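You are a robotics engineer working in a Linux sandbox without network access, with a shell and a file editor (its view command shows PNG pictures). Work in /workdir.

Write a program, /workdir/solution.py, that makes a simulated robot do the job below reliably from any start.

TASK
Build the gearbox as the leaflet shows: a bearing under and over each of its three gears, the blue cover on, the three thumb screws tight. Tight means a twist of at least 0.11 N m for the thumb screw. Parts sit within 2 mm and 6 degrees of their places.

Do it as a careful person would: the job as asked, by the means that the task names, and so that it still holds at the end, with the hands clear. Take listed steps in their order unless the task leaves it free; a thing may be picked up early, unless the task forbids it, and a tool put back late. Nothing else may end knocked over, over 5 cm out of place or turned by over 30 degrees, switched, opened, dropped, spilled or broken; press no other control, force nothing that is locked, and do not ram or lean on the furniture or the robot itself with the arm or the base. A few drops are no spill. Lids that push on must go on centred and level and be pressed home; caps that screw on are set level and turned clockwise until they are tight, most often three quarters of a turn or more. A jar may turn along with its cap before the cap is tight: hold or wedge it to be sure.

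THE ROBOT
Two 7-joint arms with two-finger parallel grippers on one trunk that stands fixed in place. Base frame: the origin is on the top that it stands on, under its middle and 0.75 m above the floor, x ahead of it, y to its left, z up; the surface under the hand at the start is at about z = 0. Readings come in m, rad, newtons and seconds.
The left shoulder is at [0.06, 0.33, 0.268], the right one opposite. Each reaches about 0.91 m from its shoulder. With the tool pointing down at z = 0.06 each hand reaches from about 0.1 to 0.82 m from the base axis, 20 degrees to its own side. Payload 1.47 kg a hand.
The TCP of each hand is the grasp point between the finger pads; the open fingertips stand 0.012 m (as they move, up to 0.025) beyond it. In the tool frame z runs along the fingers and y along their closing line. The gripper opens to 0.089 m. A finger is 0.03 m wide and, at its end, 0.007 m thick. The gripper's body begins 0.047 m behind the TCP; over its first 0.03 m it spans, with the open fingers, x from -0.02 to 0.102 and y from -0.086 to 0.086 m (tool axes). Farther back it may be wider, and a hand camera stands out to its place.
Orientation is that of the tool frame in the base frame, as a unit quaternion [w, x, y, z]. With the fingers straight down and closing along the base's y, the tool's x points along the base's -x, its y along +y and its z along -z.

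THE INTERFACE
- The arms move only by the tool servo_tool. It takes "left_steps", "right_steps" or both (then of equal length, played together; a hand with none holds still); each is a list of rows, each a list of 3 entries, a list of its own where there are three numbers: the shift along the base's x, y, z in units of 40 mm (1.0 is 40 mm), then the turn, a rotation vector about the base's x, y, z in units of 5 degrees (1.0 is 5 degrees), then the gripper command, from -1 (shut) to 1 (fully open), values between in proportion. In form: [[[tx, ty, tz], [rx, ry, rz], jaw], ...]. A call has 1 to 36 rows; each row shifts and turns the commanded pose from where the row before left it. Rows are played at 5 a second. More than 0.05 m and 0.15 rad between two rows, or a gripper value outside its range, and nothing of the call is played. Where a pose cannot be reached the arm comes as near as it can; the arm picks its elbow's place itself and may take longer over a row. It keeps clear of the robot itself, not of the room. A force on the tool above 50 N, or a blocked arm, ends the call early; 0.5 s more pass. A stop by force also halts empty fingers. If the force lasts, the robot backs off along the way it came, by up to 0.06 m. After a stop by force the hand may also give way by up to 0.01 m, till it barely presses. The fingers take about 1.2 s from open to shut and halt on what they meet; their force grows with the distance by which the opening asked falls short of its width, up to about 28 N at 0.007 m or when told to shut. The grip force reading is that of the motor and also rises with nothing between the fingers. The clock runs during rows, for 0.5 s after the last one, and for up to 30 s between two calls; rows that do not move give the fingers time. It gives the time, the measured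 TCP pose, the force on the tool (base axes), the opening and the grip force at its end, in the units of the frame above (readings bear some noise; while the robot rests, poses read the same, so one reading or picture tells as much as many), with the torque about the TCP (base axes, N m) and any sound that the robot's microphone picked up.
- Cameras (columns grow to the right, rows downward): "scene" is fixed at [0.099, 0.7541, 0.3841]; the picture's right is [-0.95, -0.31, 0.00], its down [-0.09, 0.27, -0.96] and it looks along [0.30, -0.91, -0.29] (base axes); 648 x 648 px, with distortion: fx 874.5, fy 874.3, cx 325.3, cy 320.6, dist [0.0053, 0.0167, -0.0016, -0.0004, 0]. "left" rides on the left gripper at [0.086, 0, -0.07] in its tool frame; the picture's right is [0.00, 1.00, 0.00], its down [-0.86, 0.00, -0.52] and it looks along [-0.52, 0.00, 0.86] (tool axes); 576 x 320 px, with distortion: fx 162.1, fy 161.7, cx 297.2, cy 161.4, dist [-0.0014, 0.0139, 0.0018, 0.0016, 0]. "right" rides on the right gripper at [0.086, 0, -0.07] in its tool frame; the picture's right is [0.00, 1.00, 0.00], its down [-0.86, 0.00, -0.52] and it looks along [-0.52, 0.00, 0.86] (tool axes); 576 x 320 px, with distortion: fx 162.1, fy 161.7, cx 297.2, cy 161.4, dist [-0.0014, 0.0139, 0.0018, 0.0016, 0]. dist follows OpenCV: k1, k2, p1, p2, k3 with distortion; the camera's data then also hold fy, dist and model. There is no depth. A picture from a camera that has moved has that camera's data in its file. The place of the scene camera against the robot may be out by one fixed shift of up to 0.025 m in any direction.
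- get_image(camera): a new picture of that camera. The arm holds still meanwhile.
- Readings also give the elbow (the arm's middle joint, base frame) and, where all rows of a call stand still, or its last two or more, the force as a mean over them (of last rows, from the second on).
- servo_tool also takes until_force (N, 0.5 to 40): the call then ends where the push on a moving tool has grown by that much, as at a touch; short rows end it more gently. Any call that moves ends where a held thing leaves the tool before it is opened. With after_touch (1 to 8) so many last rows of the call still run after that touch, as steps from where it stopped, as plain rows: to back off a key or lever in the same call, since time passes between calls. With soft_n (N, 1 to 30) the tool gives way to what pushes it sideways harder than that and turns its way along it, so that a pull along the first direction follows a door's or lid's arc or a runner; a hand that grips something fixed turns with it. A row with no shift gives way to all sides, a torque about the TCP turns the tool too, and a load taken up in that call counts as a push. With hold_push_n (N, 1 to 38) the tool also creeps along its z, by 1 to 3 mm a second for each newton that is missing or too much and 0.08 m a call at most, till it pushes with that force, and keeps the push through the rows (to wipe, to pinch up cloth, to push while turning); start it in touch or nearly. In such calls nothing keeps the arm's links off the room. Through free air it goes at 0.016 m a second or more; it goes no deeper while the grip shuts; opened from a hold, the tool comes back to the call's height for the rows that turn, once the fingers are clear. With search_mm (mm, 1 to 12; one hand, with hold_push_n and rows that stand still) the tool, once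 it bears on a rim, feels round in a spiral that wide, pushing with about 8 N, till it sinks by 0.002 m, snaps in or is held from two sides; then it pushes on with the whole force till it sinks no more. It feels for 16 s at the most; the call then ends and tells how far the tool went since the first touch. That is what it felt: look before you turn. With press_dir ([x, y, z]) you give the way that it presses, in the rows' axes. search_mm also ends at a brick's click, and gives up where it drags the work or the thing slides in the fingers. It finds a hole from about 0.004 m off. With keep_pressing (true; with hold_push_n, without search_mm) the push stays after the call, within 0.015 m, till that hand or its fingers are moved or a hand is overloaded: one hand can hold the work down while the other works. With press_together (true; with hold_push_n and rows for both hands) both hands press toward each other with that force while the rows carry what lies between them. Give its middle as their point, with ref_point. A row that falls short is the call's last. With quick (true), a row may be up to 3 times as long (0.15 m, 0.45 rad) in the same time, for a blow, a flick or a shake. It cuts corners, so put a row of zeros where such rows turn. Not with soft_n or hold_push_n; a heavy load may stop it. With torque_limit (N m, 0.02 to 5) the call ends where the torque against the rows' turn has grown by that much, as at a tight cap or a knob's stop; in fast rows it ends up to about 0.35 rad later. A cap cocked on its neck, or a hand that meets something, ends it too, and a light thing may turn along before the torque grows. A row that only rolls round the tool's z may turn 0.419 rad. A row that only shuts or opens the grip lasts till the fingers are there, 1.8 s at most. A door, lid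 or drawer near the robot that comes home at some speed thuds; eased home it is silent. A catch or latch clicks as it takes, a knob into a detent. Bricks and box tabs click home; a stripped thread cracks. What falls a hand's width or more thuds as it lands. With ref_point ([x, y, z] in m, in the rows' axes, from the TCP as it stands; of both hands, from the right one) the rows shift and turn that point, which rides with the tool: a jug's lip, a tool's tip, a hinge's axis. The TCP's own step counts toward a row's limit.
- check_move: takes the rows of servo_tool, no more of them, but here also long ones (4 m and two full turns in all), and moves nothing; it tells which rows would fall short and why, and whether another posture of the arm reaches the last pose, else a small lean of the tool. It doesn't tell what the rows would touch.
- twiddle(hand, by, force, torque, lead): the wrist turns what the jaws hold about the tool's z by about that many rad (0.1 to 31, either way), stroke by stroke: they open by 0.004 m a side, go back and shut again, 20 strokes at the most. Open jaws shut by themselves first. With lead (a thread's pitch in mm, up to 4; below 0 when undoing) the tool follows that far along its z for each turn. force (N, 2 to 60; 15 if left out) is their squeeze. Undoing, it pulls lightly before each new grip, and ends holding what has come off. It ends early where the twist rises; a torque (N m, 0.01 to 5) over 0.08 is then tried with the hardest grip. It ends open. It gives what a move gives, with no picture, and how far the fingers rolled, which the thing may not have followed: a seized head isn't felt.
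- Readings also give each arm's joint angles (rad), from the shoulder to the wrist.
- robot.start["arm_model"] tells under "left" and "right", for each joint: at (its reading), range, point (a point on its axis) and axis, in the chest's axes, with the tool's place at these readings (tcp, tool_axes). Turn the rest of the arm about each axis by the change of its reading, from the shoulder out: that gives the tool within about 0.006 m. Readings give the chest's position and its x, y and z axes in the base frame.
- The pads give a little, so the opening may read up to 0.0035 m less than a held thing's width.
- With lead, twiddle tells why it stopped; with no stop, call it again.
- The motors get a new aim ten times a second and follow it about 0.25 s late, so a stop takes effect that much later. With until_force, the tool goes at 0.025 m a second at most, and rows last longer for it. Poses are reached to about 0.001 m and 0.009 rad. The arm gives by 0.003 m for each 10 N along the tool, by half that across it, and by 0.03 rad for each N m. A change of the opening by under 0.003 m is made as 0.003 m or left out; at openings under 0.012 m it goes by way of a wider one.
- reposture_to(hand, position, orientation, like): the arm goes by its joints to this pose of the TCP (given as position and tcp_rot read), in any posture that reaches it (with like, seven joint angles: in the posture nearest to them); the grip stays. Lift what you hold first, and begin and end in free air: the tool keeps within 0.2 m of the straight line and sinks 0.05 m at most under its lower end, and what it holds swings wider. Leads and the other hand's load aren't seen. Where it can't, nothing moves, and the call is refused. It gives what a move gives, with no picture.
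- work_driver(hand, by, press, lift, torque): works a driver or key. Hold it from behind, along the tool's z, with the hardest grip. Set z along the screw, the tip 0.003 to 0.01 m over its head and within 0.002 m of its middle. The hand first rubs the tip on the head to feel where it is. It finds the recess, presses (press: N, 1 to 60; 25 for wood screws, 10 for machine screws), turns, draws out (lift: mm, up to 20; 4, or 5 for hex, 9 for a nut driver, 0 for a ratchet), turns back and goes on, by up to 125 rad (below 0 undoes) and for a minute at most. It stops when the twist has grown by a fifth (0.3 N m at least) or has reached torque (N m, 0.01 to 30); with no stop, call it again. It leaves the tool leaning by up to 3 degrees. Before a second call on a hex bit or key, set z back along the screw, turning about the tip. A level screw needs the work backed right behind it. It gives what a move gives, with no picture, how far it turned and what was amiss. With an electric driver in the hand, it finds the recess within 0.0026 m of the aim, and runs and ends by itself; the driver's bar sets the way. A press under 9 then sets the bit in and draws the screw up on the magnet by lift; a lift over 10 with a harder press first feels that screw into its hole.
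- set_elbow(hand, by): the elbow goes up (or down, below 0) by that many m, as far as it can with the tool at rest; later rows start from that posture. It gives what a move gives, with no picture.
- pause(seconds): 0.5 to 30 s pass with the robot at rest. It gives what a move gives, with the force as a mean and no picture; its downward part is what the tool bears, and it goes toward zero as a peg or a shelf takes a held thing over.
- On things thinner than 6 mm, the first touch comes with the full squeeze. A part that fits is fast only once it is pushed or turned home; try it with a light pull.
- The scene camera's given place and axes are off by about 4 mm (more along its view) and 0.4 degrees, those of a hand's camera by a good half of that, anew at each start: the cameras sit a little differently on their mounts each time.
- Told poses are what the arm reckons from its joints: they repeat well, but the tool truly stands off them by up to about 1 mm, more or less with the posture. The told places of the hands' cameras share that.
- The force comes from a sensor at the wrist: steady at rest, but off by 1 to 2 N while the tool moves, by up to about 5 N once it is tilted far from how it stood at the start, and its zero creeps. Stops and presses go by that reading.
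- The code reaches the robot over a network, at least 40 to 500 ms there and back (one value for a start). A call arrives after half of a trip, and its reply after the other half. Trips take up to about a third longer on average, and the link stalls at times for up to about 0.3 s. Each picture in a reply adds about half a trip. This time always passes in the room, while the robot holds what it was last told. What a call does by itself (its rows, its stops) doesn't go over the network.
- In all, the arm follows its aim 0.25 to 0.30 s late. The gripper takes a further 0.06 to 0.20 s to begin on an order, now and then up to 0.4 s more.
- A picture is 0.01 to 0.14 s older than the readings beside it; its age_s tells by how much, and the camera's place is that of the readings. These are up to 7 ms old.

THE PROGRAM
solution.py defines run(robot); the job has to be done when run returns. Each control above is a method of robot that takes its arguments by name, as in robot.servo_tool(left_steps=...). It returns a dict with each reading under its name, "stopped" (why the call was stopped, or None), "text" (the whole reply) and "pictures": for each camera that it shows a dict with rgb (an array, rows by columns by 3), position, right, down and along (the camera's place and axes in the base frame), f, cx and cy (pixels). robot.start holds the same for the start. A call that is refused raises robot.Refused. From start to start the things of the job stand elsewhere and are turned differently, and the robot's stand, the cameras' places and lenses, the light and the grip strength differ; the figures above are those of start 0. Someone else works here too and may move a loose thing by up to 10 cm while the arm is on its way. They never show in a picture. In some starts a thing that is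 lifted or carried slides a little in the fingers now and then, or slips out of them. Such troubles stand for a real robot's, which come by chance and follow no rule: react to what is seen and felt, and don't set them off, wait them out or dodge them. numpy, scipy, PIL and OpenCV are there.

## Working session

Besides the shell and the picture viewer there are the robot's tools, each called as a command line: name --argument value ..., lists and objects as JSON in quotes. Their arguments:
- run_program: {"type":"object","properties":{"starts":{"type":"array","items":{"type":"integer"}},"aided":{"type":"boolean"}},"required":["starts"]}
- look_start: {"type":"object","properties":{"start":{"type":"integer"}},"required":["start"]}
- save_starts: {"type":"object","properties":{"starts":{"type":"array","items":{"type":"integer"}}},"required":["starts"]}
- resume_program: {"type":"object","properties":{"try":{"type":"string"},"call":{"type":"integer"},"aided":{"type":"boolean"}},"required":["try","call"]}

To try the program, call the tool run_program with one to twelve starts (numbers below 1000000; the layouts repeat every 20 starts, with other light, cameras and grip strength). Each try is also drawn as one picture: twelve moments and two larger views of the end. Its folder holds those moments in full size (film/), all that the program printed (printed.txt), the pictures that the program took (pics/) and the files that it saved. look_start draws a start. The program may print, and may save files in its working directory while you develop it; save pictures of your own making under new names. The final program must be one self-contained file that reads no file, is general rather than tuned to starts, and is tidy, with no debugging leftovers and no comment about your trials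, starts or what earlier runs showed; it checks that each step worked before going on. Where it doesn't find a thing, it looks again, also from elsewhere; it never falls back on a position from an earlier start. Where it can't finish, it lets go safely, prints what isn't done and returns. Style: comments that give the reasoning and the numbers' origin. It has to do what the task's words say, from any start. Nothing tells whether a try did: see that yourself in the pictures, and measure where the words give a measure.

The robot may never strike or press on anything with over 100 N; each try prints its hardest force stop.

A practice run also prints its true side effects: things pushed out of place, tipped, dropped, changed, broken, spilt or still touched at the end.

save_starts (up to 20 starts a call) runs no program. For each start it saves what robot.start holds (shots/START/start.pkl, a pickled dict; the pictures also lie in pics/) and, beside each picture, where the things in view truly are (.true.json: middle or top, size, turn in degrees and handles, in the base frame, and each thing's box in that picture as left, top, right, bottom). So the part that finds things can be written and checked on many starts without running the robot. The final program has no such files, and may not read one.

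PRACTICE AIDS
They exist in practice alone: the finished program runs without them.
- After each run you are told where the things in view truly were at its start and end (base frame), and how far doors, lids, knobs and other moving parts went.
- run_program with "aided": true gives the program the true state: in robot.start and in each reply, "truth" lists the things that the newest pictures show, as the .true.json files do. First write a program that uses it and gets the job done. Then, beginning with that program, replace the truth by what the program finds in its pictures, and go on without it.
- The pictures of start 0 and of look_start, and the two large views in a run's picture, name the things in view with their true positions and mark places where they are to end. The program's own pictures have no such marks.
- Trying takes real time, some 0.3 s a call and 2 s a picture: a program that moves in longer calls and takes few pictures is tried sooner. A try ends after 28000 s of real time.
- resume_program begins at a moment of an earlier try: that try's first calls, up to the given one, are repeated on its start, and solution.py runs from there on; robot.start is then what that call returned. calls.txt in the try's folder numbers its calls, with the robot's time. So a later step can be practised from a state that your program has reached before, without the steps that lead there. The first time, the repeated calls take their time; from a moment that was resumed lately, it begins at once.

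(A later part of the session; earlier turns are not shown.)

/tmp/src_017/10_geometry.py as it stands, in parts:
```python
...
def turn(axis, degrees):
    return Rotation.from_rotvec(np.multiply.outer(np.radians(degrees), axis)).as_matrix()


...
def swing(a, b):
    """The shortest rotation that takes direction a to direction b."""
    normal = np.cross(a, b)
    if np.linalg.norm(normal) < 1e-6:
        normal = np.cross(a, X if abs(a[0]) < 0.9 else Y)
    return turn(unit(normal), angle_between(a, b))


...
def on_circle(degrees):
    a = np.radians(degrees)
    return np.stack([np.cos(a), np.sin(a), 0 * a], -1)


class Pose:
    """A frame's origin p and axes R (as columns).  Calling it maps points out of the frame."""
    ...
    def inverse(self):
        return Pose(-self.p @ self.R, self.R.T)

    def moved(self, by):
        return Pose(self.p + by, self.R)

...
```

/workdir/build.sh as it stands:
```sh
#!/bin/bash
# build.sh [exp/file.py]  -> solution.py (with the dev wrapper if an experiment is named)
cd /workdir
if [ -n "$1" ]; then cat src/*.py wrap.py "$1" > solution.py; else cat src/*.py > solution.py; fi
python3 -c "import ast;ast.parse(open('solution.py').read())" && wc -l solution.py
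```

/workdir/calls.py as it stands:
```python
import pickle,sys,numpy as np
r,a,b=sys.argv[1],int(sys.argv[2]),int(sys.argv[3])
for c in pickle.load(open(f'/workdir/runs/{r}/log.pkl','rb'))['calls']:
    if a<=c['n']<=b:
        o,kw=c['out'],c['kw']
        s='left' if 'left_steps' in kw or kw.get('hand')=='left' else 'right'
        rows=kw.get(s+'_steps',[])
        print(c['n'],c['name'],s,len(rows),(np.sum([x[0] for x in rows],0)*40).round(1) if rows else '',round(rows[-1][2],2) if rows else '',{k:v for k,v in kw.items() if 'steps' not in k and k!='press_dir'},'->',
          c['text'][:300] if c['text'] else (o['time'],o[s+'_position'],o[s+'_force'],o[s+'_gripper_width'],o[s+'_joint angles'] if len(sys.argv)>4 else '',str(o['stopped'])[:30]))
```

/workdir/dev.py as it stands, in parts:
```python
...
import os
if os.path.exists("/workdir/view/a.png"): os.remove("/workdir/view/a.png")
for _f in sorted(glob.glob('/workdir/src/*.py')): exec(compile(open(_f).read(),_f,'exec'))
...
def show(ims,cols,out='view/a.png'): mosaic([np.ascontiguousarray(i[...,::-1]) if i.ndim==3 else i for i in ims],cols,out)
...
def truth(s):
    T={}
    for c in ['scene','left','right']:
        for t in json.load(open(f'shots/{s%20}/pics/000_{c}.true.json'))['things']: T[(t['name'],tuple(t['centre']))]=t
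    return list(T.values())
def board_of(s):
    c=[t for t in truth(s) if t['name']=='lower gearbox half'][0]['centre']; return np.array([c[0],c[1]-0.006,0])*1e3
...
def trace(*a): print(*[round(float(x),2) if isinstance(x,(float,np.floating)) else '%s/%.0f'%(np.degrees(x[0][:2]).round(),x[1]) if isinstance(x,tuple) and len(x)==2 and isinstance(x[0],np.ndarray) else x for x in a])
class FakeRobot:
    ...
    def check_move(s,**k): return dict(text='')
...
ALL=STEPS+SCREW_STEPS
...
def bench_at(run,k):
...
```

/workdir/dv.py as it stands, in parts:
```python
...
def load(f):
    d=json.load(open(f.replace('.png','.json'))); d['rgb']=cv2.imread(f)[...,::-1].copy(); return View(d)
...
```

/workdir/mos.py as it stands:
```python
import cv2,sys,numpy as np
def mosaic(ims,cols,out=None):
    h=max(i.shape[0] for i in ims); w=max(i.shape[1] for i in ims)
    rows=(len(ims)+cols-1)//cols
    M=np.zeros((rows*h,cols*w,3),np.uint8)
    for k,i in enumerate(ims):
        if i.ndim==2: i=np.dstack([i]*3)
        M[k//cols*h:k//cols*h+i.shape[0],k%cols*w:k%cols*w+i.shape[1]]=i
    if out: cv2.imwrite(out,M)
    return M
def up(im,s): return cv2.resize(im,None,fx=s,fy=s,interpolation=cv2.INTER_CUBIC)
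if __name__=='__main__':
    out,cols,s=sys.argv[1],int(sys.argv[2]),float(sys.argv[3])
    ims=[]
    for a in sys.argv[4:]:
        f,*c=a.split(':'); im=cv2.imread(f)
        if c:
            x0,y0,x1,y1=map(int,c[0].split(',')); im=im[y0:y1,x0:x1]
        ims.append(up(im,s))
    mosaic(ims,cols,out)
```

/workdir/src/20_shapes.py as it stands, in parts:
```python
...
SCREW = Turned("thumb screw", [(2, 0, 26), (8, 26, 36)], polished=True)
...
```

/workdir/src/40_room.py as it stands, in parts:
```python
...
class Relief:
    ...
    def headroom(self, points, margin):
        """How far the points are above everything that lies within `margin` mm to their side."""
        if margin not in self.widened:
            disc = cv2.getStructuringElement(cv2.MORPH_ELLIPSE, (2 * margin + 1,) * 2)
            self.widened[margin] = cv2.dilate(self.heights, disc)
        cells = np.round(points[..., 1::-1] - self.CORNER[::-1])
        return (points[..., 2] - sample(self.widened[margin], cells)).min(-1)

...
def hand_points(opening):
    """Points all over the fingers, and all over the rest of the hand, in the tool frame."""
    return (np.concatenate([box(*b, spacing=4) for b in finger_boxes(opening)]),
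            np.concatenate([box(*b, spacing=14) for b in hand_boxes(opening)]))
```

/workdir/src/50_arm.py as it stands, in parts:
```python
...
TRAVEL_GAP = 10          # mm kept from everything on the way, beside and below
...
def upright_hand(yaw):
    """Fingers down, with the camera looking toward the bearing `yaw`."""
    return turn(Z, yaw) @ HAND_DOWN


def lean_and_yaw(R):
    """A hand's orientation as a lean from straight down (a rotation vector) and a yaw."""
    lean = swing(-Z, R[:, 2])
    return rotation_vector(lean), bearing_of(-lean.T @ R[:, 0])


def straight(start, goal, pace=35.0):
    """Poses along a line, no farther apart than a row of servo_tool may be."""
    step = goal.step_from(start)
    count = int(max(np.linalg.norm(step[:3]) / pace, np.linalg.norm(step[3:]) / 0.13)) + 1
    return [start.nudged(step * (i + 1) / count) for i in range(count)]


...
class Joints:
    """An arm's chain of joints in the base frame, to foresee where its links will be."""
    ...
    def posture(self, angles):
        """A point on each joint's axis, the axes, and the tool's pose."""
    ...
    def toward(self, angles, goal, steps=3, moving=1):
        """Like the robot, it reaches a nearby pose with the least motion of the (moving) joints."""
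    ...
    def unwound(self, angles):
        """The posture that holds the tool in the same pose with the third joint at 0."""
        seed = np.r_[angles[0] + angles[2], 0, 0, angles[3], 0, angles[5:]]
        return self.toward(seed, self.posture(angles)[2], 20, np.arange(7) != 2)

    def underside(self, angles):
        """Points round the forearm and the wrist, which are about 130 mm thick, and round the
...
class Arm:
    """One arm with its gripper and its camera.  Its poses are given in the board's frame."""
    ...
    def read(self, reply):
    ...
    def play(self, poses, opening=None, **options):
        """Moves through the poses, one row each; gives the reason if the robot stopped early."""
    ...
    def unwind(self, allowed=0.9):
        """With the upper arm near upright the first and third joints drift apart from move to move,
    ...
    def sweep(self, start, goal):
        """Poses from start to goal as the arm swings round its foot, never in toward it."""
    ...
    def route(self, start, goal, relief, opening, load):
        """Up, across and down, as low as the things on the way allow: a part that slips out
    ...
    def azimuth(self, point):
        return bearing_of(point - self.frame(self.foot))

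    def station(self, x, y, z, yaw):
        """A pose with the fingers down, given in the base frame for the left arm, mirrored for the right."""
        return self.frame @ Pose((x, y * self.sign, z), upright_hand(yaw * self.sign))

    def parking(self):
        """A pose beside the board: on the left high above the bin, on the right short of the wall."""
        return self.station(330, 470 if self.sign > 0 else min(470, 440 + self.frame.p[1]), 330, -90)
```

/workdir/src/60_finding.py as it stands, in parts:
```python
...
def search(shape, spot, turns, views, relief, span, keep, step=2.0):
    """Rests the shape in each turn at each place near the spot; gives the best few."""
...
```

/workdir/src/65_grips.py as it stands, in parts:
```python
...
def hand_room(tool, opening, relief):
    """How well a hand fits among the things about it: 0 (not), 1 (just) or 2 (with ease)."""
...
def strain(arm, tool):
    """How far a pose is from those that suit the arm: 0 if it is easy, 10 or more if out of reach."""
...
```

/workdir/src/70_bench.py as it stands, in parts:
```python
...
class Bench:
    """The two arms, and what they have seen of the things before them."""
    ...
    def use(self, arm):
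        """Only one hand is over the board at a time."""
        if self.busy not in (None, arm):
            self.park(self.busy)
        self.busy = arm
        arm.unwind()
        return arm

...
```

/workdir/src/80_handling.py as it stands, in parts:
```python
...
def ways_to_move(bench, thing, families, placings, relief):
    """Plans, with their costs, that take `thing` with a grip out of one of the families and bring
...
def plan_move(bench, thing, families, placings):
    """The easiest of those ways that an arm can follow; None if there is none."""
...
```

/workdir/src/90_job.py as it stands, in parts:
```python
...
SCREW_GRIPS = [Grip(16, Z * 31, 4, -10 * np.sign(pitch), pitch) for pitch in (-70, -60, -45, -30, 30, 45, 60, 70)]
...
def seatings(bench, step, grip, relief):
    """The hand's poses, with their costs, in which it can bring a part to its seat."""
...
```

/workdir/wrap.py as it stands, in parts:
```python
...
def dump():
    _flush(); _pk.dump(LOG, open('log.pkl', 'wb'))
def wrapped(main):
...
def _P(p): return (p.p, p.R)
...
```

```bash
cd /workdir; python3 calls.py 018_start7 330 381 j | grep -v check_move | cut -c1-250; python3 calls.py 018_start7 333 381 j | grep check_move | cut -c1-330 | awk 'NR<4 || NR>14'
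```

```text
330 servo_tool right 14 [-10.7 -33.3 -69.7] 0.58 {} -> (527.0, [0.1738, 0.1947, 0.0802], [0.0, 0.1, 0.2], 0.0704, [0.915, 0.456, 0.48, 1.948, -0.288, 0.803, 0.649], 'None')
332 servo_tool right 18 [7.3 2.8 0.2] 0.58 {} -> (531.4, [0.1808, 0.1981, 0.0798], [0.1, 0.0, 0.2], 0.0701, [0.576, 0.616, 0.869, 1.902, -0.599, 0.904, -1.257], 'None')
341 servo_tool right 3 [ 0.   0.  70.6] 0.58 {} -> (538.0, [0.1803, 0.1982, 0.1285], [0.2, 0.3, 0.0], 0.0704, [0.531, 0.536, 0.939, 1.871, -0.515, 0.997, -1.306], 'None')
342 servo_tool right 36 [ 149.1 -612.7  201.9] 0.58 {} -> (545.9, [0.3299, -0.4147, 0.3301], [-0.1, -0.2, -0.1], 0.0701, [-0.745, -0.717, 0.295, 2.33, 0.199, 1.504, 1.044], 'None')
343 servo_tool right 1 [0. 0. 0.] 0.58 {} -> (546.7, [0.3296, -0.4146, 0.3301], [0.2, 0.2, 0.2], 0.0701, [-0.745, -0.716, 0.298, 2.328, 0.195, 1.508, 1.04], 'None')
346 servo_tool left 2 [ 0.6  0.9 -1.1] 0.58 {} -> (548.3, [0.3308, 0.4705, 0.3295], [0.4, 0.3, -0.3], 0.0698, [-0.005, -0.641, -0.339, 2.278, -0.197, 1.477, 1.311], 'None')
348 servo_tool right 2 [-0.2  0.1  0.3] 0.58 {} -> (549.5, [0.3297, -0.4146, 0.3302], [0.1, 0.3, 0.1], 0.0701, [-0.745, -0.716, 0.298, 2.328, 0.195, 1.508, 1.04], 'None')
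355 servo_tool left 2 [-0.8 -0.6  0.6] 0.58 {} -> (551.9, [0.3298, 0.47, 0.3292], [0.5, 0.5, -0.1], 0.0698, [-0.007, -0.642, -0.332, 2.281, -0.201, 1.48, 1.316], 'None')
358 servo_tool right 2 [-0.3  0.1  0.2] 0.58 {} -> (553.4, [0.3297, -0.4146, 0.3302], [0.2, 0.2, 0.3], 0.0701, [-0.745, -0.716, 0.298, 2.328, 0.195, 1.508, 1.04], 'None')
360 servo_tool left 36 [-122.  -190.4 -171.9] -0.17 {} -> (561.4, [0.208, 0.2791, 0.1591], [0.2, 0.2, 0.7], 0.0369, [1.206, -0.644, -0.747, 2.684, -0.319, 1.593, -1.628], 'None')
361 servo_tool left 15 [ -55.9  -10.  -111.4] -0.17 {} -> (565.0, [0.1526, 0.2692, 0.0488], [0.4, 0.4, 0.7], 0.0369, [1.883, -0.419, -1.45, 2.815, -0.365, 1.246, -2.773], 'None')
363 servo_tool left 2 [-0.6  0.4 -3. ] -0.17 {} -> (566.2, [0.1526, 0.2693, 0.0467], [0.5, 0.1, 0.7], 0.0369, [1.894, -0.412, -1.468, 2.817, -0.361, 1.234, -2.775], 'None')
364 servo_tool left 2 [-0.6  0.3 -0.9] -0.17 {} -> (567.2, [0.1526, 0.2693, 0.0467], [0.3, -0.1, 0.6], 0.0369, [1.894, -0.412, -1.468, 2.817, -0.361, 1.234, -2.775], 'None')
365 servo_tool left 2 [-0.6  0.3 -0.9] -0.17 {} -> (568.2, [0.1526, 0.2693, 0.0467], [0.3, 0.1, 0.5], 0.0369, [1.894, -0.412, -1.468, 2.817, -0.361, 1.234, -2.775], 'None')
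366 servo_tool left 2 [-0.6  0.3 -0.9] -0.17 {} -> (569.2, [0.1526, 0.2693, 0.0467], [0.4, 0.2, 0.6], 0.0369, [1.894, -0.412, -1.468, 2.817, -0.361, 1.234, -2.775], 'None')
367 servo_tool left 7 [ -0.6   0.3 -15.3] -0.17 {'until_force': 5} -> (572.5, [0.1515, 0.2701, 0.0313], [0.3, 0.0, 0.7], 0.0369, [1.908, -1.644, -1.709, 2.698, -1.04, 1.998, -2.033], 'None')
368 servo_tool left 2 [ 0.5 -0.5 -1.9] -0.17 {} -> (573.5, [0.152, 0.2688, 0.0295], [0.3, 0.3, 0.5], 0.0369, [1.918, -1.644, -1.716, 2.695, -1.047, 1.997, -2.037], 'None')
369 servo_tool left 2 [-0.   0.8 -0.1] -0.17 {} -> (574.5, [0.152, 0.2689, 0.0295], [0.4, -0.1, 0.4], 0.0369, [1.913, -1.644, -1.716, 2.697, -1.047, 1.993, -2.035], 'None')
370 servo_tool left 2 [-0.   0.7 -0.1] -0.17 {} -> (575.5, [0.1515, 0.2701, 0.0293], [0.4, -0.1, 0.7], 0.0369, [1.908, -1.644, -1.716, 2.7, -1.049, 1.995, -2.037], 'None')
371 servo_tool left 2 [ 0.5 -0.5  0.1] -0.17 {} -> (576.5, [0.1527, 0.2696, 0.0295], [0.2, 0.3, 0.8], 0.0369, [1.915, -1.641, -1.712, 2.698, -1.049, 1.993, -2.03], 'None')
372 servo_tool left 3 [0. 0. 0.] -1.0 {} -> (578.3, [0.1528, 0.2696, 0.0295], [0.5, 0.1, 1.0], 0.0273, [1.915, -1.641, -1.712, 2.698, -1.049, 1.993, -2.03], 'None')
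373 servo_tool left 5 [ 0.  0. 12.] -1.0 {} -> (579.9, [0.1526, 0.2701, 0.0401], [0.4, 0.2, 0.4], 0.0273, [1.911, -1.635, -1.674, 2.704, -1.009, 2.002, -2.023], 'None')
374 servo_tool left 26 [ 161.  -138.8   21.3] -1.0 {} -> (580.7, [0.1524, 0.2701, 0.04], [0.4, 0.2, 0.6], 0.0273, [1.911, -1.635, -1.674, 2.704, -1.009, 2.002, -2.023], 'None')
375 servo_tool left 14 [  0.    0.  -39.9] -1.0 {'until_force': 2.5} -> (583.0, [0.1521, 0.2704, 0.0294], [0.3, 0.1, 1.2], 0.0273, [1.911, -1.632, -1.714, 2.702, -1.047, 1.988, -2.035], 'stopped in row 6 (left hand): ')
376 servo_tool left 3 [0. 0. 0.] -0.27 {} -> (584.4, [0.1525, 0.2694, 0.0292], [0.2, 0.0, 0.7], 0.0319, [1.916, -1.632, -1.714, 2.698, -1.047, 1.986, -2.033], 'None')
377 servo_tool left 5 [  0.    0.  120.9] -0.27 {} -> (585.2, [0.1518, 0.2703, 0.0405], [0.4, -0.1, 0.5], 0.0325, [1.911, -1.627, -1.674, 2.705, -1.007, 1.995, -2.026], 'None')
378 servo_tool left 5 [  0.    0.  109.6] -0.27 {} -> (586.0, [0.1518, 0.2703, 0.0404], [0.2, 0.2, 0.5], 0.0325, [1.911, -1.627, -1.676, 2.705, -1.007, 1.995, -2.026], 'None')
379 set_elbow left 0   {'hand': 'left', 'by': 0.2} -> (587.5, [0.152, 0.2702, 0.0405], [0.2, -0.1, 0.8], 0.0319, [1.967, -0.93, -1.646, 2.768, -0.744, 1.487, -2.391], 'None')
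380 servo_tool left 36 [159.2 117.9 274.4] -0.27 {} -> (588.3, [0.152, 0.2702, 0.0405], [0.4, 0.3, 0.6], 0.0319, [1.963, -0.932, -1.646, 2.768, -0.744, 1.485, -2.391], 'None')
381 servo_tool left 16 [18.8 81.9 15.3] -0.27 {} -> (589.1, [0.152, 0.2702, 0.0405], [0.2, 0.1, 0.7], 0.0319, [1.965, -0.932, -1.646, 2.768, -0.744, 1.485, -2.391], 'None')
334 check_move right 32 [129.6 -73.2 -33.1] 0.58 {} -> right hand would fall short: row 3, 4, 5, 6, 7, 8, 9, 10, 11, 12, 13, 14, 15, 16, 17, 18, 19, 20, 21, 22, 23, 24, 25, 26, 27, 28, 29, 30, 31, 32 (row 3: the arm would meet the other arm; short by 0.001 m and 0.07 rad; another posture of the arm reaches the last pose)
335 check_move right 27 [129.6 -73.2 -33.1] 0.58 {} -> right hand would fall short: row 3, 4, 5, 6, 7, 8, 9, 10, 11, 12, 13, 14, 15, 16, 17, 18, 19, 20, 21, 22, 23, 24, 25, 26, 27 (row 3: the arm would meet the other arm; short by 0.006 m and 0.209 rad; another posture of the arm reaches the last pose)
336 check_move right 34 [ 248.9 -153.7  -33.1] 0.58 {} -> right hand would fall short: row 3, 4, 5, 6, 7, 8, 9, 10, 11, 12, 13, 14, 15, 16, 17, 18, 19, 20, 21, 22, 23, 24, 25, 26, 27, 28, 29, 30, 31, 32, 33, 34 (row 3: the arm would meet the other arm; short by 0.004 m and 0.192 rad; another posture of the arm reaches the last p
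353 check_move left 24 [ -17.2 -339.2 -284.1] 0.58 {} -> left hand would fall short: row 14, 15, 16, 17, 18 (row 14: the arm would meet the robot's body; short by 0.009 m and 0.122 rad; another posture of the arm reaches the last pose)
354 check_move left 23 [ -23.4 -349.9 -279. ] 0.58 {} -> left hand would fall short: row 10, 11, 12, 13, 14, 15, 16 (row 10: the arm would meet the robot's body; short by 0.031 m and 0.087 rad; another posture of the arm reaches the last pose)
356 check_move right 32 [ -31.8  546.8 -284.5] 0.58 {} -> right hand would fall short: row 19, 20, 21, 22, 23, 24, 25 (row 19: the arm would meet the other arm; short by 0.004 m and 0.0 rad; another posture of the arm reaches the last pose)
357 check_move right 35 [ -26.8  527.9 -284.5] 0.58 {} -> right hand would fall short: row 19, 20, 21, 22, 23, 24, 25 (row 19: the arm would meet the other arm; short by 0.004 m and 0.0 rad; another posture of the arm reaches the last pose)
359 check_move left 27 [ -16.2 -338.7 -283.8] 0.58 {} -> every row is in reach
```

```bash
cd /workdir; cat > /tmp/fs.py <<'EOF'
exec(open("/workdir/dev.py").read())
LOG=dict(notes=[])
def foresee(self, poses, relief):
    angles, base = self.angles, self.frame.inverse()
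    for i,pose in enumerate(poses):
        before, angles = angles, self.joints.toward(angles, base @ pose)
        spare = np.minimum(angles - self.joints.range[:, 0], self.joints.range[:, 1] - angles)
        c=(np.any((spare < 0.06) & (abs(angles) > abs(before))), abs(angles - before).max() > 0.45, self.joints.posture(angles)[0][3, 2] < 370, relief.headroom(self.frame(self.joints.underside(angles)), TRAVEL_GAP) < TRAVEL_GAP)
        if any(c):
            print('  fail',self.side,i,len(poses),np.array(c)*1,angles,(base@pose).p,np.degrees(lean_and_yaw(pose.R)[0][:2]).round(),round(lean_and_yaw(pose.R)[1])); return False
    return True
Arm.foresee=foresee
def state_at(b,run,n):
    c=[c for c in pickle.load(open(f'runs/{run}/log.pkl','rb'))['calls'] if c['n']<=n and c['name']!='check_move'][-1]
    for a in b.arms: a.read(c['out']); a.error=np.zeros(6)
EOF
cat > /tmp/pl3.py <<'EOF'
exec(open("/tmp/fs.py").read())
b=bench_at('018_start6',13); step=ALL[13]; state_at(b,'018_start6',555); b.busy=b.arms[1]
print([a.angles for a in b.arms],[(a.frame.inverse()@a.pose).p for a in b.arms])
thing=min((t for t in b.loose if t.shape is step.shape),key=lambda t:np.linalg.norm(t.middle))
thing.pose=Pose((19.36,-100.02,23.95),swing(Z,-Y))@Pose(-SCREW.middle)
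relief=b.relief(thing)
for c,p in sorted(ways_to_move(b,thing,step.families,lambda grip:seatings(b,step,grip,relief),relief),key=lambda o:o[0]): trace(c,p.arm.side,lean_and_yaw(p.pick.R),lean_and_yaw(p.place.R))
plan=plan_move(b,thing,step.families,lambda grip:seatings(b,step,grip,relief))
for g in SCREW_GRIPS:
    print(g.held.axis,[(round(c,1),round(lean_and_yaw(t.R)[1])) for c,t in seatings(b,step,g,relief)])
EOF
python3 /tmp/pl3.py | sed 's/np.float64//g'
```

```text
[array([ 0.18, -0.69, -0.46,  2.27, -0.29,  1.51,  1.41]), array([ 0.82,  0.56,  0.25,  1.74, -0.17,  0.86,  0.91])] [array([ 330.6, -469.7,  330.6]), array([ 355.8, -171.6,   80. ])]
3.89 right [45.  0.]/-90 [-39.  22.]/-120
4.23 right [45.  0.]/-90 [-23.  39.]/-150
4.48 right [45.  0.]/-90 [32. 32.]/135
5.82 right [60.  0.]/-90 [-29.  -8.]/-75
5.91 right [60.  0.]/-90 [-26. -15.]/-60
6.01 right [60.  0.]/-90 [-21. -21.]/-45
17.13 left [45.  0.]/-90 [-39.  22.]/-120
17.67 left [45.  0.]/-90 [-23.  39.]/-150
19.48 left [45.  0.]/-90 [-45.  -0.]/-90
23.98 left [60.  0.]/-90 [-29.   8.]/-105
24.15 left [60.  0.]/-90 [-21.  21.]/-135
24.84 left [60.  0.]/-90 [-30.  -0.]/-90
  fail right 28 57 [0 0 0 1] [ 1.36 -1.1  -1.66  2.78 -0.64  0.58 -1.2 ] [ 369.03 -195.75   94.15] [45.  0.] -90
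  fail right 28 64 [0 0 0 1] [ 1.36 -1.1  -1.66  2.78 -0.64  0.58 -1.2 ] [ 369.03 -195.75   94.15] [45.  0.] -90
  fail right 25 57 [0 0 1 1] [ 1.21 -1.21 -1.62  2.71 -0.46  0.76 -1.04] [ 377.05 -233.84  122.  ] [53.  0.] -111
  fail left 9 41 [0 0 1 0] [ 1.15  1.09 -0.06  0.81 -0.16  1.69  2.02] [ 363.91 -186.83   72.56] [28.  0.] -129
  fail left 7 42 [0 0 1 0] [ 1.13  1.07 -0.01  0.83 -0.2   1.68  1.76] [ 361.93 -185.59   73.1 ] [28.  0.] -145
no plan thumb screw 12 5
[ 0.94  0.   -0.34] []
[ 0.87  0.   -0.5 ] []
[ 0.71  0.   -0.71] [((1.3), 0), ((1.3), 15), ((1.3), 30), ((1.3), 45), ((1.3), 60), ((3.3), 75), ((3.3), 90), ((3.3), 120), ((3.3), -180), ((3.3), -165), ((3.3), -120), ((3.3), -105), ((1.3), -90), ((1.3), -75), ((1.3), -60), ((1.3), -45), ((1.3), -30), ((1.3), -15)]
[ 0.5   0.   -0.87] [((0.6), 0), ((0.6), 15), ((0.6), 30), ((0.6), 45), ((0.6), 60), ((0.6), 75), ((0.6), 90), ((0.6), 105), ((0.6), 120), ((0.6), 135), ((2.6), 165), ((0.6), -180), ((0.6), -165), ((2.6), -150), ((0.6), -120), ((0.6), -105), ((0.6), -90), ((0.6), -75), ((0.6), -60), ((0.6), -45), ((0.6), -30), ((0.6), -15)]
[-0.5   0.   -0.87] [((0.6), 0), ((0.6), 15), ((2.6), 30), ((0.6), 60), ((0.6), 75), ((0.6), 90), ((0.6), 105), ((0.6), 120), ((0.6), 135), ((0.6), 150), ((0.6), 165), ((0.6), -180), ((0.6), -165), ((0.6), -150), ((0.6), -135), ((0.6), -120), ((0.6), -105), ((0.6), -90), ((0.6), -75), ((0.6), -60), ((0.6), -45), ((2.6), -15)]
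[-0.71  0.   -0.71] [((3.3), 0), ((3.3), 15), ((3.3), 60), ((3.3), 75), ((1.3), 90), ((1.3), 105), ((1.3), 120), ((1.3), 135), ((1.3), 150), ((3.3), 165), ((3.3), -180), ((3.3), -165), ((1.3), -150), ((1.3), -135), ((1.3), -120), ((3.3), -105), ((3.3), -90), ((3.3), -60)]
[-0.87  0.   -0.5 ] []
[-0.94  0.   -0.34] []
```

```bash
cd /workdir; cat > /tmp/a.py <<'EOF'
exec(open("/workdir/dev.py").read())
rows=[]
for s in range(20):
    for t in truth(s):
        if any(k in t['name'] for k in ('gear','shaft','screw','cover')) and 'gearbox l' not in t['name'] and 'board' not in t['name'] and 'half' not in t['name'] and 'grease' not in t['name']:
            c=np.array(t['centre'])*1e3
            rows.append((min(np.hypot(c[0]-60,c[1]-330),np.hypot(c[0]-60,c[1]+330)),s,t['name'],c,c-board_of(s)))
rows.sort(key=lambda r:r[0])
for r in rows[:14]: print(round(r[0]),*r[1:])
P=np.array([r[4] for r in rows]); print(len(rows),P.min(0),P.max(0)); P=np.array([r[3] for r in rows]); print(P.min(0),P.max(0))
print(sorted({t['name'] for s in range(20) for t in truth(s)}))
EOF
python3 /tmp/a.py
```

```text
103 1 thumb screw [132. 257.   8.] [-218.  182.    8.]
152 7 idler shaft [197. 265.  12.] [-153.  240.   12.]
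155 5 thumb screw [192. 248.   8.] [-158.  173.    8.]
159 7 idler gear [180. 225.   5.] [-170.  200.    5.]
162 16 thumb screw [195. 240.   8.] [-155.  215.    8.]
174 18 idler gear [199. 225.  13.] [-151.  200.   13.]
182 11 differential gear [124. 160.  17.] [-176.  185.   17.]
183 12 idler gear [195. 206.   5.] [-155.  231.    5.]
193 14 thumb screw [238. 255.  18.] [-62. 280.  18.]
195 17 thumb screw [246. 271.   8.] [-54. 296.   8.]
196 8 idler gear [255. 350.   5.] [-95. 275.   5.]
201 6 thumb screw [ 182. -170.    8.] [-168.  -95.    8.]
205 7 thumb screw [183. 166.   8.] [-167.  141.    8.]
205 17 idler shaft [144. 143.  12.] [-156.  168.   12.]
159 [-218. -276.    5.] [133. 296.  38.]
[ 110. -325.    5.] [476. 358.  38.]
['differential gear', 'gearbox cover', 'gearbox leaflet', 'gearbox parts board', 'idler gear', 'idler shaft', 'large bearing', 'lower gearbox half', 'small bearing', 'thumb screw', 'top shaft']
```

```bash
cd /workdir; cat > exp/coll.py <<'EOF'
def main(robot):
    b=Bench(robot); R,L=b.arms; rng=np.random.default_rng(1); out=[]
    for a in b.arms:
        a.play(a.sweep(a.pose,a.parking())[1:],37.0); a.unwind(0.05)
    for a,st in ((R,(300,-130,200,-180)),(L,(350,200,200,180))):
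        g=a.station(*st); a.play(a.sweep(a.pose,g)[1:]+[g]); a.unwind(0.05)
        for i in range(700 if a is R else 400):
            ang=rng.uniform(-110,20); d=rng.uniform(85,230); lean=rng.uniform(0,55)*(rng.random()<0.85)
            toward=ang+180+rng.normal(0,60 if a is R else 35)
            Rm=turn(on_circle(toward-90),lean)
            Rm=Rm@upright_hand(rng.uniform(0,360))
            p=np.array([60,330,0.])+on_circle(ang)*d+Z*30
            T=Pose(p,Rm); B=T.moved(on_circle(ang)*max(0,260-d)+Z*60)
            way=a.sweep(a.pose,B)[1:]; way=way[::-1][::len(way)//24+1][::-1]+straight(B,T,25.0)
            txt=robot.check_move(**{a.side+'_steps':a.rows(way,37.0)})['text']
            an=a.angles; tr=[]
            for q in way: an=a.joints.toward(an,q); tr.append(an)
            out.append(dict(side=a.side,way=[_P(q) for q in way],text=txt,angles=np.array(tr),other=[x.angles for x in b.arms]))
        a.play(a.sweep(a.pose,a.parking())[1:]); a.unwind(0.05)
    _pk.dump(out,open('coll.pkl','wb'))
run=wrapped(main)
EOF
./build.sh exp/coll.py
```

```text
1951 solution.py
```

run_program --starts '[1]'

```text
start 1: the program ran to its end; ended at 231 s after 1113 calls; force stops 0; side effects: none; picture: runs/019_start1/film.png
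truly, at the start (base frame, m): large bearing middle [0.265, 0.205, 0.028], turned -90.0 degrees; large bearing middle [0.265, 0.265, 0.028], turned -90.0 degrees; small bearing middle [0.265, -0.05, 0.028], turned -90.0 degrees; small bearing middle [0.265, -0.1, 0.028], turned -90.0 degrees; small bearing middle [0.325, -0.05, 0.028], turned -90.0 degrees; small bearing middle [0.325, -0.1, 0.028], turned -90.0 degrees; differential gear middle [0.268, 0.328, 0.033], turned -26.0 degrees; idler shaft middle [0.217, 0.066, 0.028], turned -162.0 degrees; idler gear middle [0.218, 0.19, 0.021], turned -121.0 degrees; top shaft middle [0.351, 0.358, 0.022], turned -177.0 degrees; gearbox cover middle [0.422, -0.089, 0.032], turned -90.0 degrees; thumb screw middle [0.132, 0.257, 0.008], turned 55.0 degrees; thumb screw middle [0.452, 0.273, 0.024], turned 69.0 degrees; thumb screw middle [0.457, 0.195, 0.024], turned -135.0 degrees; lower gearbox half middle [0.35, 0.081, 0.023], turned -90.0 degrees; gearbox parts board middle [0.35, 0.075, 0.015], turned -90.0 degrees
truly, at the end (base frame, m): large bearing middle [0.265, 0.205, 0.028], turned -90.0 degrees; large bearing middle [0.265, 0.265, 0.028], turned -90.0 degrees; small bearing middle [0.265, -0.05, 0.028], turned -90.0 degrees; small bearing middle [0.265, -0.1, 0.028], turned -90.0 degrees; small bearing middle [0.325, -0.05, 0.028], turned -90.0 degrees; small bearing middle [0.325, -0.1, 0.028], turned -90.0 degrees; differential gear middle [0.268, 0.328, 0.033], turned -26.0 degrees; idler gear middle [0.218, 0.19, 0.021], turned -121.0 degrees; top shaft middle [0.351, 0.358, 0.022], turned -177.0 degrees; gearbox cover middle [0.422, -0.089, 0.032], turned -90.0 degrees; thumb screw middle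 [0.132, 0.257, 0.008], turned 55.0 degrees; thumb screw middle [0.452, 0.273, 0.024], turned 69.0 degrees; thumb screw middle [0.457, 0.195, 0.024], turned -135.0 degrees; copper grease tub middle [0.595, -0.535, 0.015], turned -100.0 degrees; gear grease tub middle [0.61, -0.47, 0.015], turned -85.0 degrees
calls 1113 sim 230.9 wall 395 cpu 15 {'servo_tool': 17, 'reposture_to': 6, 'check_move': 358}
```

```bash
cd /workdir; cat > /tmp/c.py <<'EOF'
exec(open("/workdir/dev.py").read())
import collections
D=pickle.load(open('runs/019_start1/coll.pkl','rb'))
for d in D:
    m=re.search(r'\(row (\d+): ([^;]*);',d['text']); d['why']=m.group(2) if m else 'ok'; d['row']=int(m.group(1))-1 if m else None
print(collections.Counter((d['side'],d['why']) for d in D))
print(D[0]['other'],D[-1]['other'])
R=[d for d in D if d['side']=='right' and d['why'] in('ok','the arm would meet the other arm')]
foot=np.array([60,330.,0])
# features: nearest hand points to the foot's axis, by height
pts=np.concatenate(hand_points(37))
def feat(p):
    q=Pose(*p); P=q(pts); r=np.linalg.norm((P-foot)[:,:2],axis=1)
    return [np.linalg.norm((q(x)-foot)[:2]) for x in np.array([(0,0,0),(0,0,-100),(86,0,-80),(0,0,-170),(0,0,-247)])]+[r[pts[:,2]>-161].min()]
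X_,y=[],[]
for d in R:
    if d['row'] is None: X_.append(feat(d['way'][-1])); y.append(0)
    else:
        X_.append(feat(d['way'][d['row']])); y.append(1)
        if d['row']>0: X_.append(feat(d['way'][d['row']-1])); y.append(0)
X_=np.array(X_); y=np.array(y)
for i,n in enumerate(['tcp','body','cam','-170','wrist','handmin']): print(n,'ok min/1%/5%',np.percentile(X_[y==0,i],[0,1,5]),'bad 50/95/max',np.percentile(X_[y==1,i],[50,95,100]))
import matplotlib; matplotlib.use('Agg'); import matplotlib.pyplot as pl
f,a=pl.subplots(1,2,figsize=(12,5)); a[0].scatter(X_[:,4],X_[:,5],c=y,s=8,cmap='coolwarm'); a[0].set_xlabel('wrist'); a[0].set_ylabel('hand min'); a[0].grid()
L=[d for d in D if d['side']=='left']
for d in L:
    k=d['row'] if d['row'] is not None else -1; f_=feat(d['way'][k])
    a[1].scatter(f_[4],f_[5],c={'ok':'b',"the arm would meet the robot's body":'r'}.get(d['why'],'g'),s=8)
a[1].grid(); pl.savefig('view/a.png',dpi=80)
EOF
python3 /tmp/c.py
```

```text
Counter({('right', 'ok'): 302, ('left', 'ok'): 224, ('right', 'the arm would meet the other arm'): 146, ('right', 'the arm is stretched'): 129, ('right', "the arm would meet the robot's body"): 119, ('left', "the arm would meet the robot's body"): 114, ('left', 'joint 4 at its end (1 is at the shoulder)'): 48, ('left', 'joint 2, 4 at its end (1 is at the shoulder)'): 8, ('left', 'joint 4, 7 at its end (1 is at the shoulder)'): 6, ('right', 'joint 7 at its end (1 is at the shoulder)'): 4})
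[array([ 1.07,  0.19,  0.02,  1.89, -0.01,  1.07,  1.1 ]), array([-0.47, -0.59, -0.01,  2.28, -0.  ,  1.46,  1.1 ])] [array([-0.39, -0.64,  0.  ,  2.31,  0.01,  1.47,  1.18]), array([ 0.41, -0.5 ,  0.01,  2.59,  0.  ,  1.05,  0.42])]
tcp ok min/1%/5% [102.77 108.62 125.39] bad 50/95/max [167.99 229.69 267.85]
body ok min/1%/5% [126.55 139.07 151.25] bad 50/95/max [164.52 227.3  241.54]
cam ok min/1%/5% [ 85.35  95.19 106.91] bad 50/95/max [156.71 241.83 304.81]
-170 ok min/1%/5% [135.05 148.79 161.64] bad 50/95/max [165.87 230.53 260.21]
wrist ok min/1%/5% [143.14 149.42 165.03] bad 50/95/max [167.6  234.6  281.05]
handmin ok min/1%/5% [50.29 63.78 73.24] bad 50/95/max [ 89.75 126.14 137.7 ]Traceback (most recent call last):
  File "/tmp/c.py", line 23, in <module>
    import matplotlib; matplotlib.use('Agg'); import matplotlib.pyplot as pl
    ^^^^^^^^^^^^^^^^^
ModuleNotFoundError: No module named 'matplotlib'
```

```bash
cd /workdir; cat > /tmp/c.py <<'EOF'
exec(open("/workdir/dev.py").read())
D=pickle.load(open('runs/019_start1/coll.pkl','rb'))
for d in D:
    m=re.search(r'\(row (\d+): ([^;]*);',d['text']); d['why']=m.group(2) if m else 'ok'; d['row']=int(m.group(1))-1 if m else None
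foot=np.array([60,330.,0])
pts=np.concatenate(hand_points(37))
J={s:Joints(FakeRobot(1).start,s) for s in('left','right')}
def feat(d,k):
    q=Pose(*d['way'][k]); P=q(pts); r=np.linalg.norm((P-foot)[:,:2],axis=1)
    j=J[d['side']].posture(d['angles'][k])[0]
    w=q(-Z*247)
    return dict(wrist=np.linalg.norm((w-foot)[:2]),hand=r[pts[:,2]>-161].min(),wz=w[2],own=np.linalg.norm(w-j[1]),ownr=np.linalg.norm((w-j[0])[:2]),j4=d['angles'][k][3],j3=d['angles'][k][2],j2=d['angles'][k][1],
        j6=np.linalg.norm((j[5]-foot)[:2]),w3=np.linalg.norm(w-foot-Z*268),low=r[P[:,2]<200].min(),cam=np.linalg.norm((q(np.array([86,0,-80.]))-foot)[:2]))
def plot(side,fx,fy,rx,ry):
    im=np.full((420,560,3),255,np.uint8)
    px=lambda x,y:(int((x-rx[0])/(rx[1]-rx[0])*540+15),int(400-(y-ry[0])/(ry[1]-ry[0])*390))
    for x in np.linspace(*rx,6): cv2.line(im,px(x,ry[0]),px(x,ry[1]),(220,)*3); cv2.putText(im,'%g'%x,px(x,ry[0]),0,0.45,(0,0,0))
    for y in np.linspace(*ry,6): cv2.line(im,px(rx[0],y),px(rx[1],y),(220,)*3); cv2.putText(im,'%g'%y,px(rx[0],y),0,0.45,(0,0,0))
    cv2.putText(im,f'{side} x={fx} y={fy}',(200,15),0,0.5,(0,0,0))
    for d in D:
        if d['side']!=side: continue
        c={'ok':(0,0,255),"the arm would meet the robot's body":(255,0,0),'the arm would meet the other arm':(255,160,0),'the arm is stretched':(0,180,0)}.get(d['why'],(0,0,0))
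        f=feat(d,d['row'] if d['row'] is not None else -1); cv2.circle(im,px(f[fx],f[fy]),2,c,-1)
        if d['row']: f=feat(d,d['row']-1); cv2.circle(im,px(f[fx],f[fy]),1,(130,130,255),-1)
    return im
if __name__=='__main__':
    show([plot('right','wrist','hand',(50,400),(0,200)),plot('right','ownr','w3',(450,800),(50,400)),plot('left','wrist','hand',(150,450),(0,250)),plot('left','wrist','j3',(150,450),(-1.5,1.5))],2)
EOF
python3 /tmp/c.py
```

```text
(no output)
```

View /workdir/view/a.png

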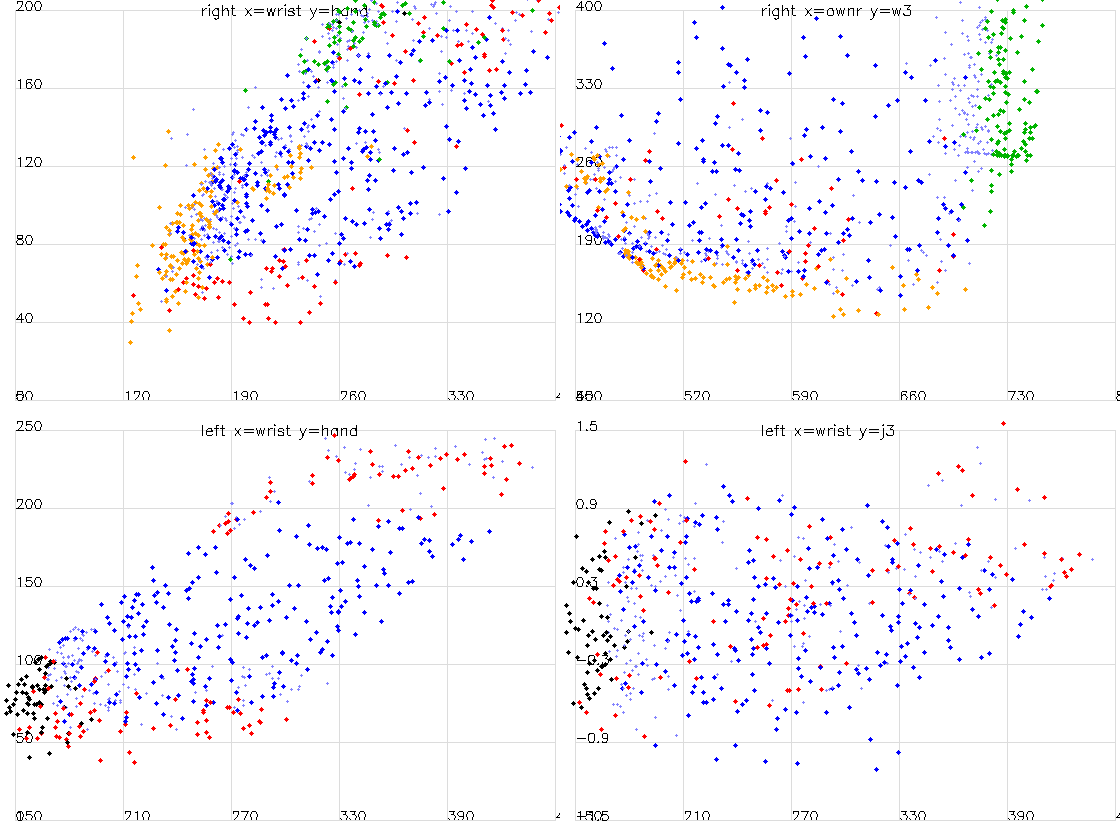

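```bash
cd /workdir; cat > /tmp/c2.py <<'EOF'
__name__='x'
exec(open("/tmp/c.py").read())
for side in('right','left'):
  n=0
  for d in D:
    if d['side']!=side or d['row'] is None: continue
    f=feat(d,d['row']); q=Pose(*d['way'][d['row']])
    if ('body' in d['why'] and f['hand']>90) or ('other' in d['why'] and f['wrist']>185):
        n+=1
        if n<22: print(side,d['why'][-12:],d['row'],len(d['way']),'tcp',q.p.round(),'wrist',q(-Z*247).round(),'cam',q(np.array([86,0,-80.])).round(),d['angles'][d['row']][4:])
A=np.array([d['angles'][k] for d in D for k in range(len(d['way']) if d['row'] is None else d['row'])])
for j7 in np.arange(-3,3,0.5): m=(A[:,6]>j7)&(A[:,6]<j7+.5); print(j7,A[m,5].min().round(2) if m.any() else None,end='; ')
EOF
python3 /tmp/c2.py
```

```text
right robot's body 15 23 tcp [ 22.  94. 102.] wrist [  8.   1. 330.] cam [-17. 138. 204.] [-0.37  0.15  0.03]
right robot's body 13 20 tcp [ 82.  84. 104.] wrist [-21.  -2. 311.] cam [ 35. 137. 197.] [-1.1   0.48  0.94]
right robot's body 12 20 tcp [124. 101.  82.] wrist [ 13.  10. 284.] cam [111.  -8. 124.] [-1.39  0.46  4.14]
right robot's body 9 15 tcp [32. 72. 90.] wrist [ 53. -14. 321.] cam [116.  11. 146.] [0.5  0.14 1.65]
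right robot's body 9 17 tcp [34. 71. 90.] wrist [ -5.  18. 328.] cam [ 96.  91. 188.] [-0.41  0.4   1.56]
right he other arm 4 16 tcp [142. 137. 149.] wrist [ 41. 135. 374.] cam [187. 122. 257.] [-0.57  0.92  2.09]
right he other arm 7 19 tcp [141. 117. 138.] wrist [130. 122. 385.] cam [113. 201. 215.] [-0.09  0.86 -0.38]
right robot's body 6 19 tcp [ 87. 124. 130.] wrist [-42.  77. 335.] cam [108.  57. 224.] [-0.88  0.81  2.97]
right robot's body 9 17 tcp [ 25.  89. 100.] wrist [ -1. -24. 318.] cam [ 89.   9. 157.] [-0.95  0.06  3.08]
right robot's body 8 15 tcp [62. 70. 90.] wrist [  5.  -8. 317.] cam [ 93. 106. 197.] [-0.77  0.29  1.4 ]
right robot's body 10 18 tcp [ 4. 94. 99.] wrist [ 40. -58. 290.] cam [ 51. -13. 108.] [2.68 0.05 0.18]
right he other arm 7 26 tcp [155. 137. 153.] wrist [152.  64. 389.] cam [118. 188. 252.] [ 0.12  0.47 -0.74]
right robot's body 11 15 tcp [25. 72. 90.] wrist [ 82. -81. 275.] cam [ 63. -39.  93.] [2.33 0.22 0.68]
right robot's body 8 17 tcp [ 34.  88. 101.] wrist [ -6. -70. 287.] cam [104.  41. 183.] [-0.82 -0.52  2.53]
right robot's body 9 20 tcp [ 39. 115. 115.] wrist [-35.   7. 324.] cam [ 61.  11. 164.] [-1.11  0.37  3.71]
right robot's body 13 20 tcp [102.  84. 104.] wrist [ -3. -27. 298.] cam [ -6.  42. 123.] [-1.44  0.4  -0.46]
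right robot's body 8 15 tcp [ 51.  99. 110.] wrist [ -1. -63. 288.] cam [118.  31. 178.] [-2.25  0.15  3.96]
right robot's body 15 20 tcp [33. 71. 90.] wrist [ 33.  -8. 324.] cam [  3. 122. 192.] [ 0.03  0.16 -0.29]
right he other arm 9 25 tcp [125. 137. 144.] wrist [ 52.  95. 377.] cam [128. 202. 242.] [-0.5   0.65  0.7 ]
right robot's body 11 20 tcp [14. 89. 98.] wrist [  5. -20. 320.] cam [ 25. 130. 208.] [-0.59  0.02  0.81]
right he other arm 6 17 tcp [127. 130. 142.] wrist [109. 108. 388.] cam [116. 208. 229.] [-0.11  0.72 -0.1 ]
left robot's body 14 22 tcp [27. 72. 90.] wrist [ 13.  66. 337.] cam [-52. 113. 167.] [-0.03  0.73 -1.91]
left robot's body 15 24 tcp [43. 67. 96.] wrist [ 43.  67. 343.] cam [  6. -11. 176.] [ 0.23  0.74 -0.55]
left robot's body 11 18 tcp [ 37.  63. 106.] wrist [ 63.  -8. 341.] cam [117.  -3. 161.] [0.3  1.07 0.77]
left robot's body 11 15 tcp [42. 71. 90.] wrist [ 73. -23. 317.] cam [113. -12. 133.] [0.24 1.09 0.63]
left robot's body 11 20 tcp [ 48.  62. 106.] wrist [ 60. -70. 314.] cam [ 86. -47. 130.] [0.05 1.28 0.39]
left robot's body 12 23 tcp [ 89.  55. 121.] wrist [ 60. -96. 315.] cam [ -6.   7. 172.] [-0.15  1.43 -1.45]
left robot's body 11 19 tcp [32. 67. 98.] wrist [125. -76. 277.] cam [111. -20.  99.] [0.24 1.36 0.53]
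left robot's body 11 20 tcp [ 32.  63. 106.] wrist [-12. -15. 336.] cam [ 62. 105. 211.] [0.31 1.13 2.44]
left robot's body 11 20 tcp [ 85.  57. 117.] wrist [ 81. -44. 343.] cam [ -1.  14. 185.] [-0.01  1.19 -1.51]
left robot's body 12 19 tcp [ 85.  63. 105.] wrist [ 63.  15. 346.] cam [ -8.  43. 175.] [-0.05  0.93 -1.51]
left robot's body 13 20 tcp [ 74.  63. 104.] wrist [123. -79. 300.] cam [  7.  21. 191.] [ 0.09  1.35 -1.89]
left robot's body 15 23 tcp [64. 67. 96.] wrist [-36. -89. 260.] cam [-32.  72. 165.] [-0.35  1.49 -1.93]
left robot's body 10 20 tcp [ 65.  61. 108.] wrist [ 71.  47. 354.] cam [ -6.  11. 186.] [ 0.13  0.82 -1.14]
left robot's body 17 25 tcp [ 22.  67. 101.] wrist [  7.   5. 340.] cam [-32. -21. 158.] [ 0.13  0.99 -0.56]
left robot's body 11 22 tcp [107.  54. 128.] wrist [ 17. -16. 347.] cam [  2.  13. 162.] [-0.28  1.12 -1.07]
left robot's body 15 20 tcp [28. 90. 78.] wrist [ 62.  15. 311.] cam [ 20. -15. 130.] [ 0.3   0.98 -0.42]
left robot's body 12 23 tcp [113.  59. 121.] wrist [ 76. -92. 314.] cam [ 16.  11. 168.] [-0.2   1.42 -1.45]
left robot's body 26 28 tcp [245. 270.  42.] wrist [245. 270. 289.] cam [164. 297. 122.] [0.54 0.63 2.82]
left robot's body 20 26 tcp [219. 219.  68.] wrist [174. 112. 286.] cam [154. 250. 160.] [0.19 0.87 3.04]
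left robot's body 16 17 tcp [ 52. 163.  30.] wrist [ 52. 163. 277.] cam [137. 175. 110.] [0.81 0.73 1.34]
left robot's body 15 24 tcp [27. 69. 96.] wrist [ 37.   7. 335.] cam [ -4. -28. 155.] [ 0.21  0.97 -0.49]
-3.0 -0.66; -2.5 -0.88; -2.0 -0.53; -1.5 -0.67; -1.0 -0.53; -0.5 -0.48; 0.0 -0.55; 0.5 -0.17; 1.0 -0.65; 1.5 -0.02; 2.0 -0.31; 2.5 -0.69; 
```

```bash
cd /workdir; cat > /tmp/a.py <<'EOF'
exec(open("/workdir/dev.py").read())
b=bench_at('018_start6',13); b.loose=[]; relief=b.relief(); rng=np.random.default_rng(0)
res=[]
for i in range(500):
    arm=b.arms[i%2]; base=arm.frame.inverse()
    p=np.array([rng.uniform(-200,130),rng.uniform(-270,300),50]); lean=rng.choice([0,30,45,60]); 
    T=Pose(p,turn(on_circle(rng.uniform(0,360)),lean)@upright_hand(rng.uniform(0,360)))
    if strain(arm,T)>8 or not hand_room(T,26,relief): continue
    row=[lean,strain(arm,T)]
    for start in (arm.parking(),Pose(p*(1,1,0)+Z*150,upright_hand(arm.azimuth(p)+rng.uniform(60,300))),T.moved(Z*100)):
        an=arm.joints.at*1.0; an=arm.joints.unwound(an); cur=arm.frame@arm.joints.posture(an)[2]
        arm.told=base@cur; arm.error=np.zeros(6); arm.angles=an
        for q in arm.sweep(cur,start): an=arm.joints.unwound(arm.joints.toward(an,base@q)) if abs(an[2])>0.5 else arm.joints.toward(an,base@q)
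        arm.angles=an=arm.joints.unwound(an); arm.told=base@start
        way=arm.route(start,T,relief,26,None); ok=arm.foresee(way,relief)
        for q in way: an=arm.joints.toward(an,base@q)
        row+=[ok,abs(an[2])]
    res.append(row)
R=np.array(res,float)
for lean in (0,30,45,60):
    r=R[R[:,0]==lean]; print(lean,len(r),'ok',r[:,2::2].mean(0),'j3 med',np.median(r[:,3::2],0),'j3>1.1',(r[:,3::2]>1.1).mean(0))
EOF
python3 /tmp/a.py
```

```text
0 79 ok [0.94 0.96 0.96] j3 med [0.52 0.18 0.  ] j3>1.1 [0.01 0.   0.  ]
30 45 ok [0.87 0.87 0.84] j3 med [0.63 0.22 0.01] j3>1.1 [0.11 0.07 0.  ]
45 40 ok [0.68 0.7  0.85] j3 med [0.74 0.31 0.02] j3>1.1 [0.28 0.15 0.  ]
60 16 ok [0.44 0.31 0.62] j3 med [0.73 0.51 0.02] j3>1.1 [0.31 0.19 0.  ]
```

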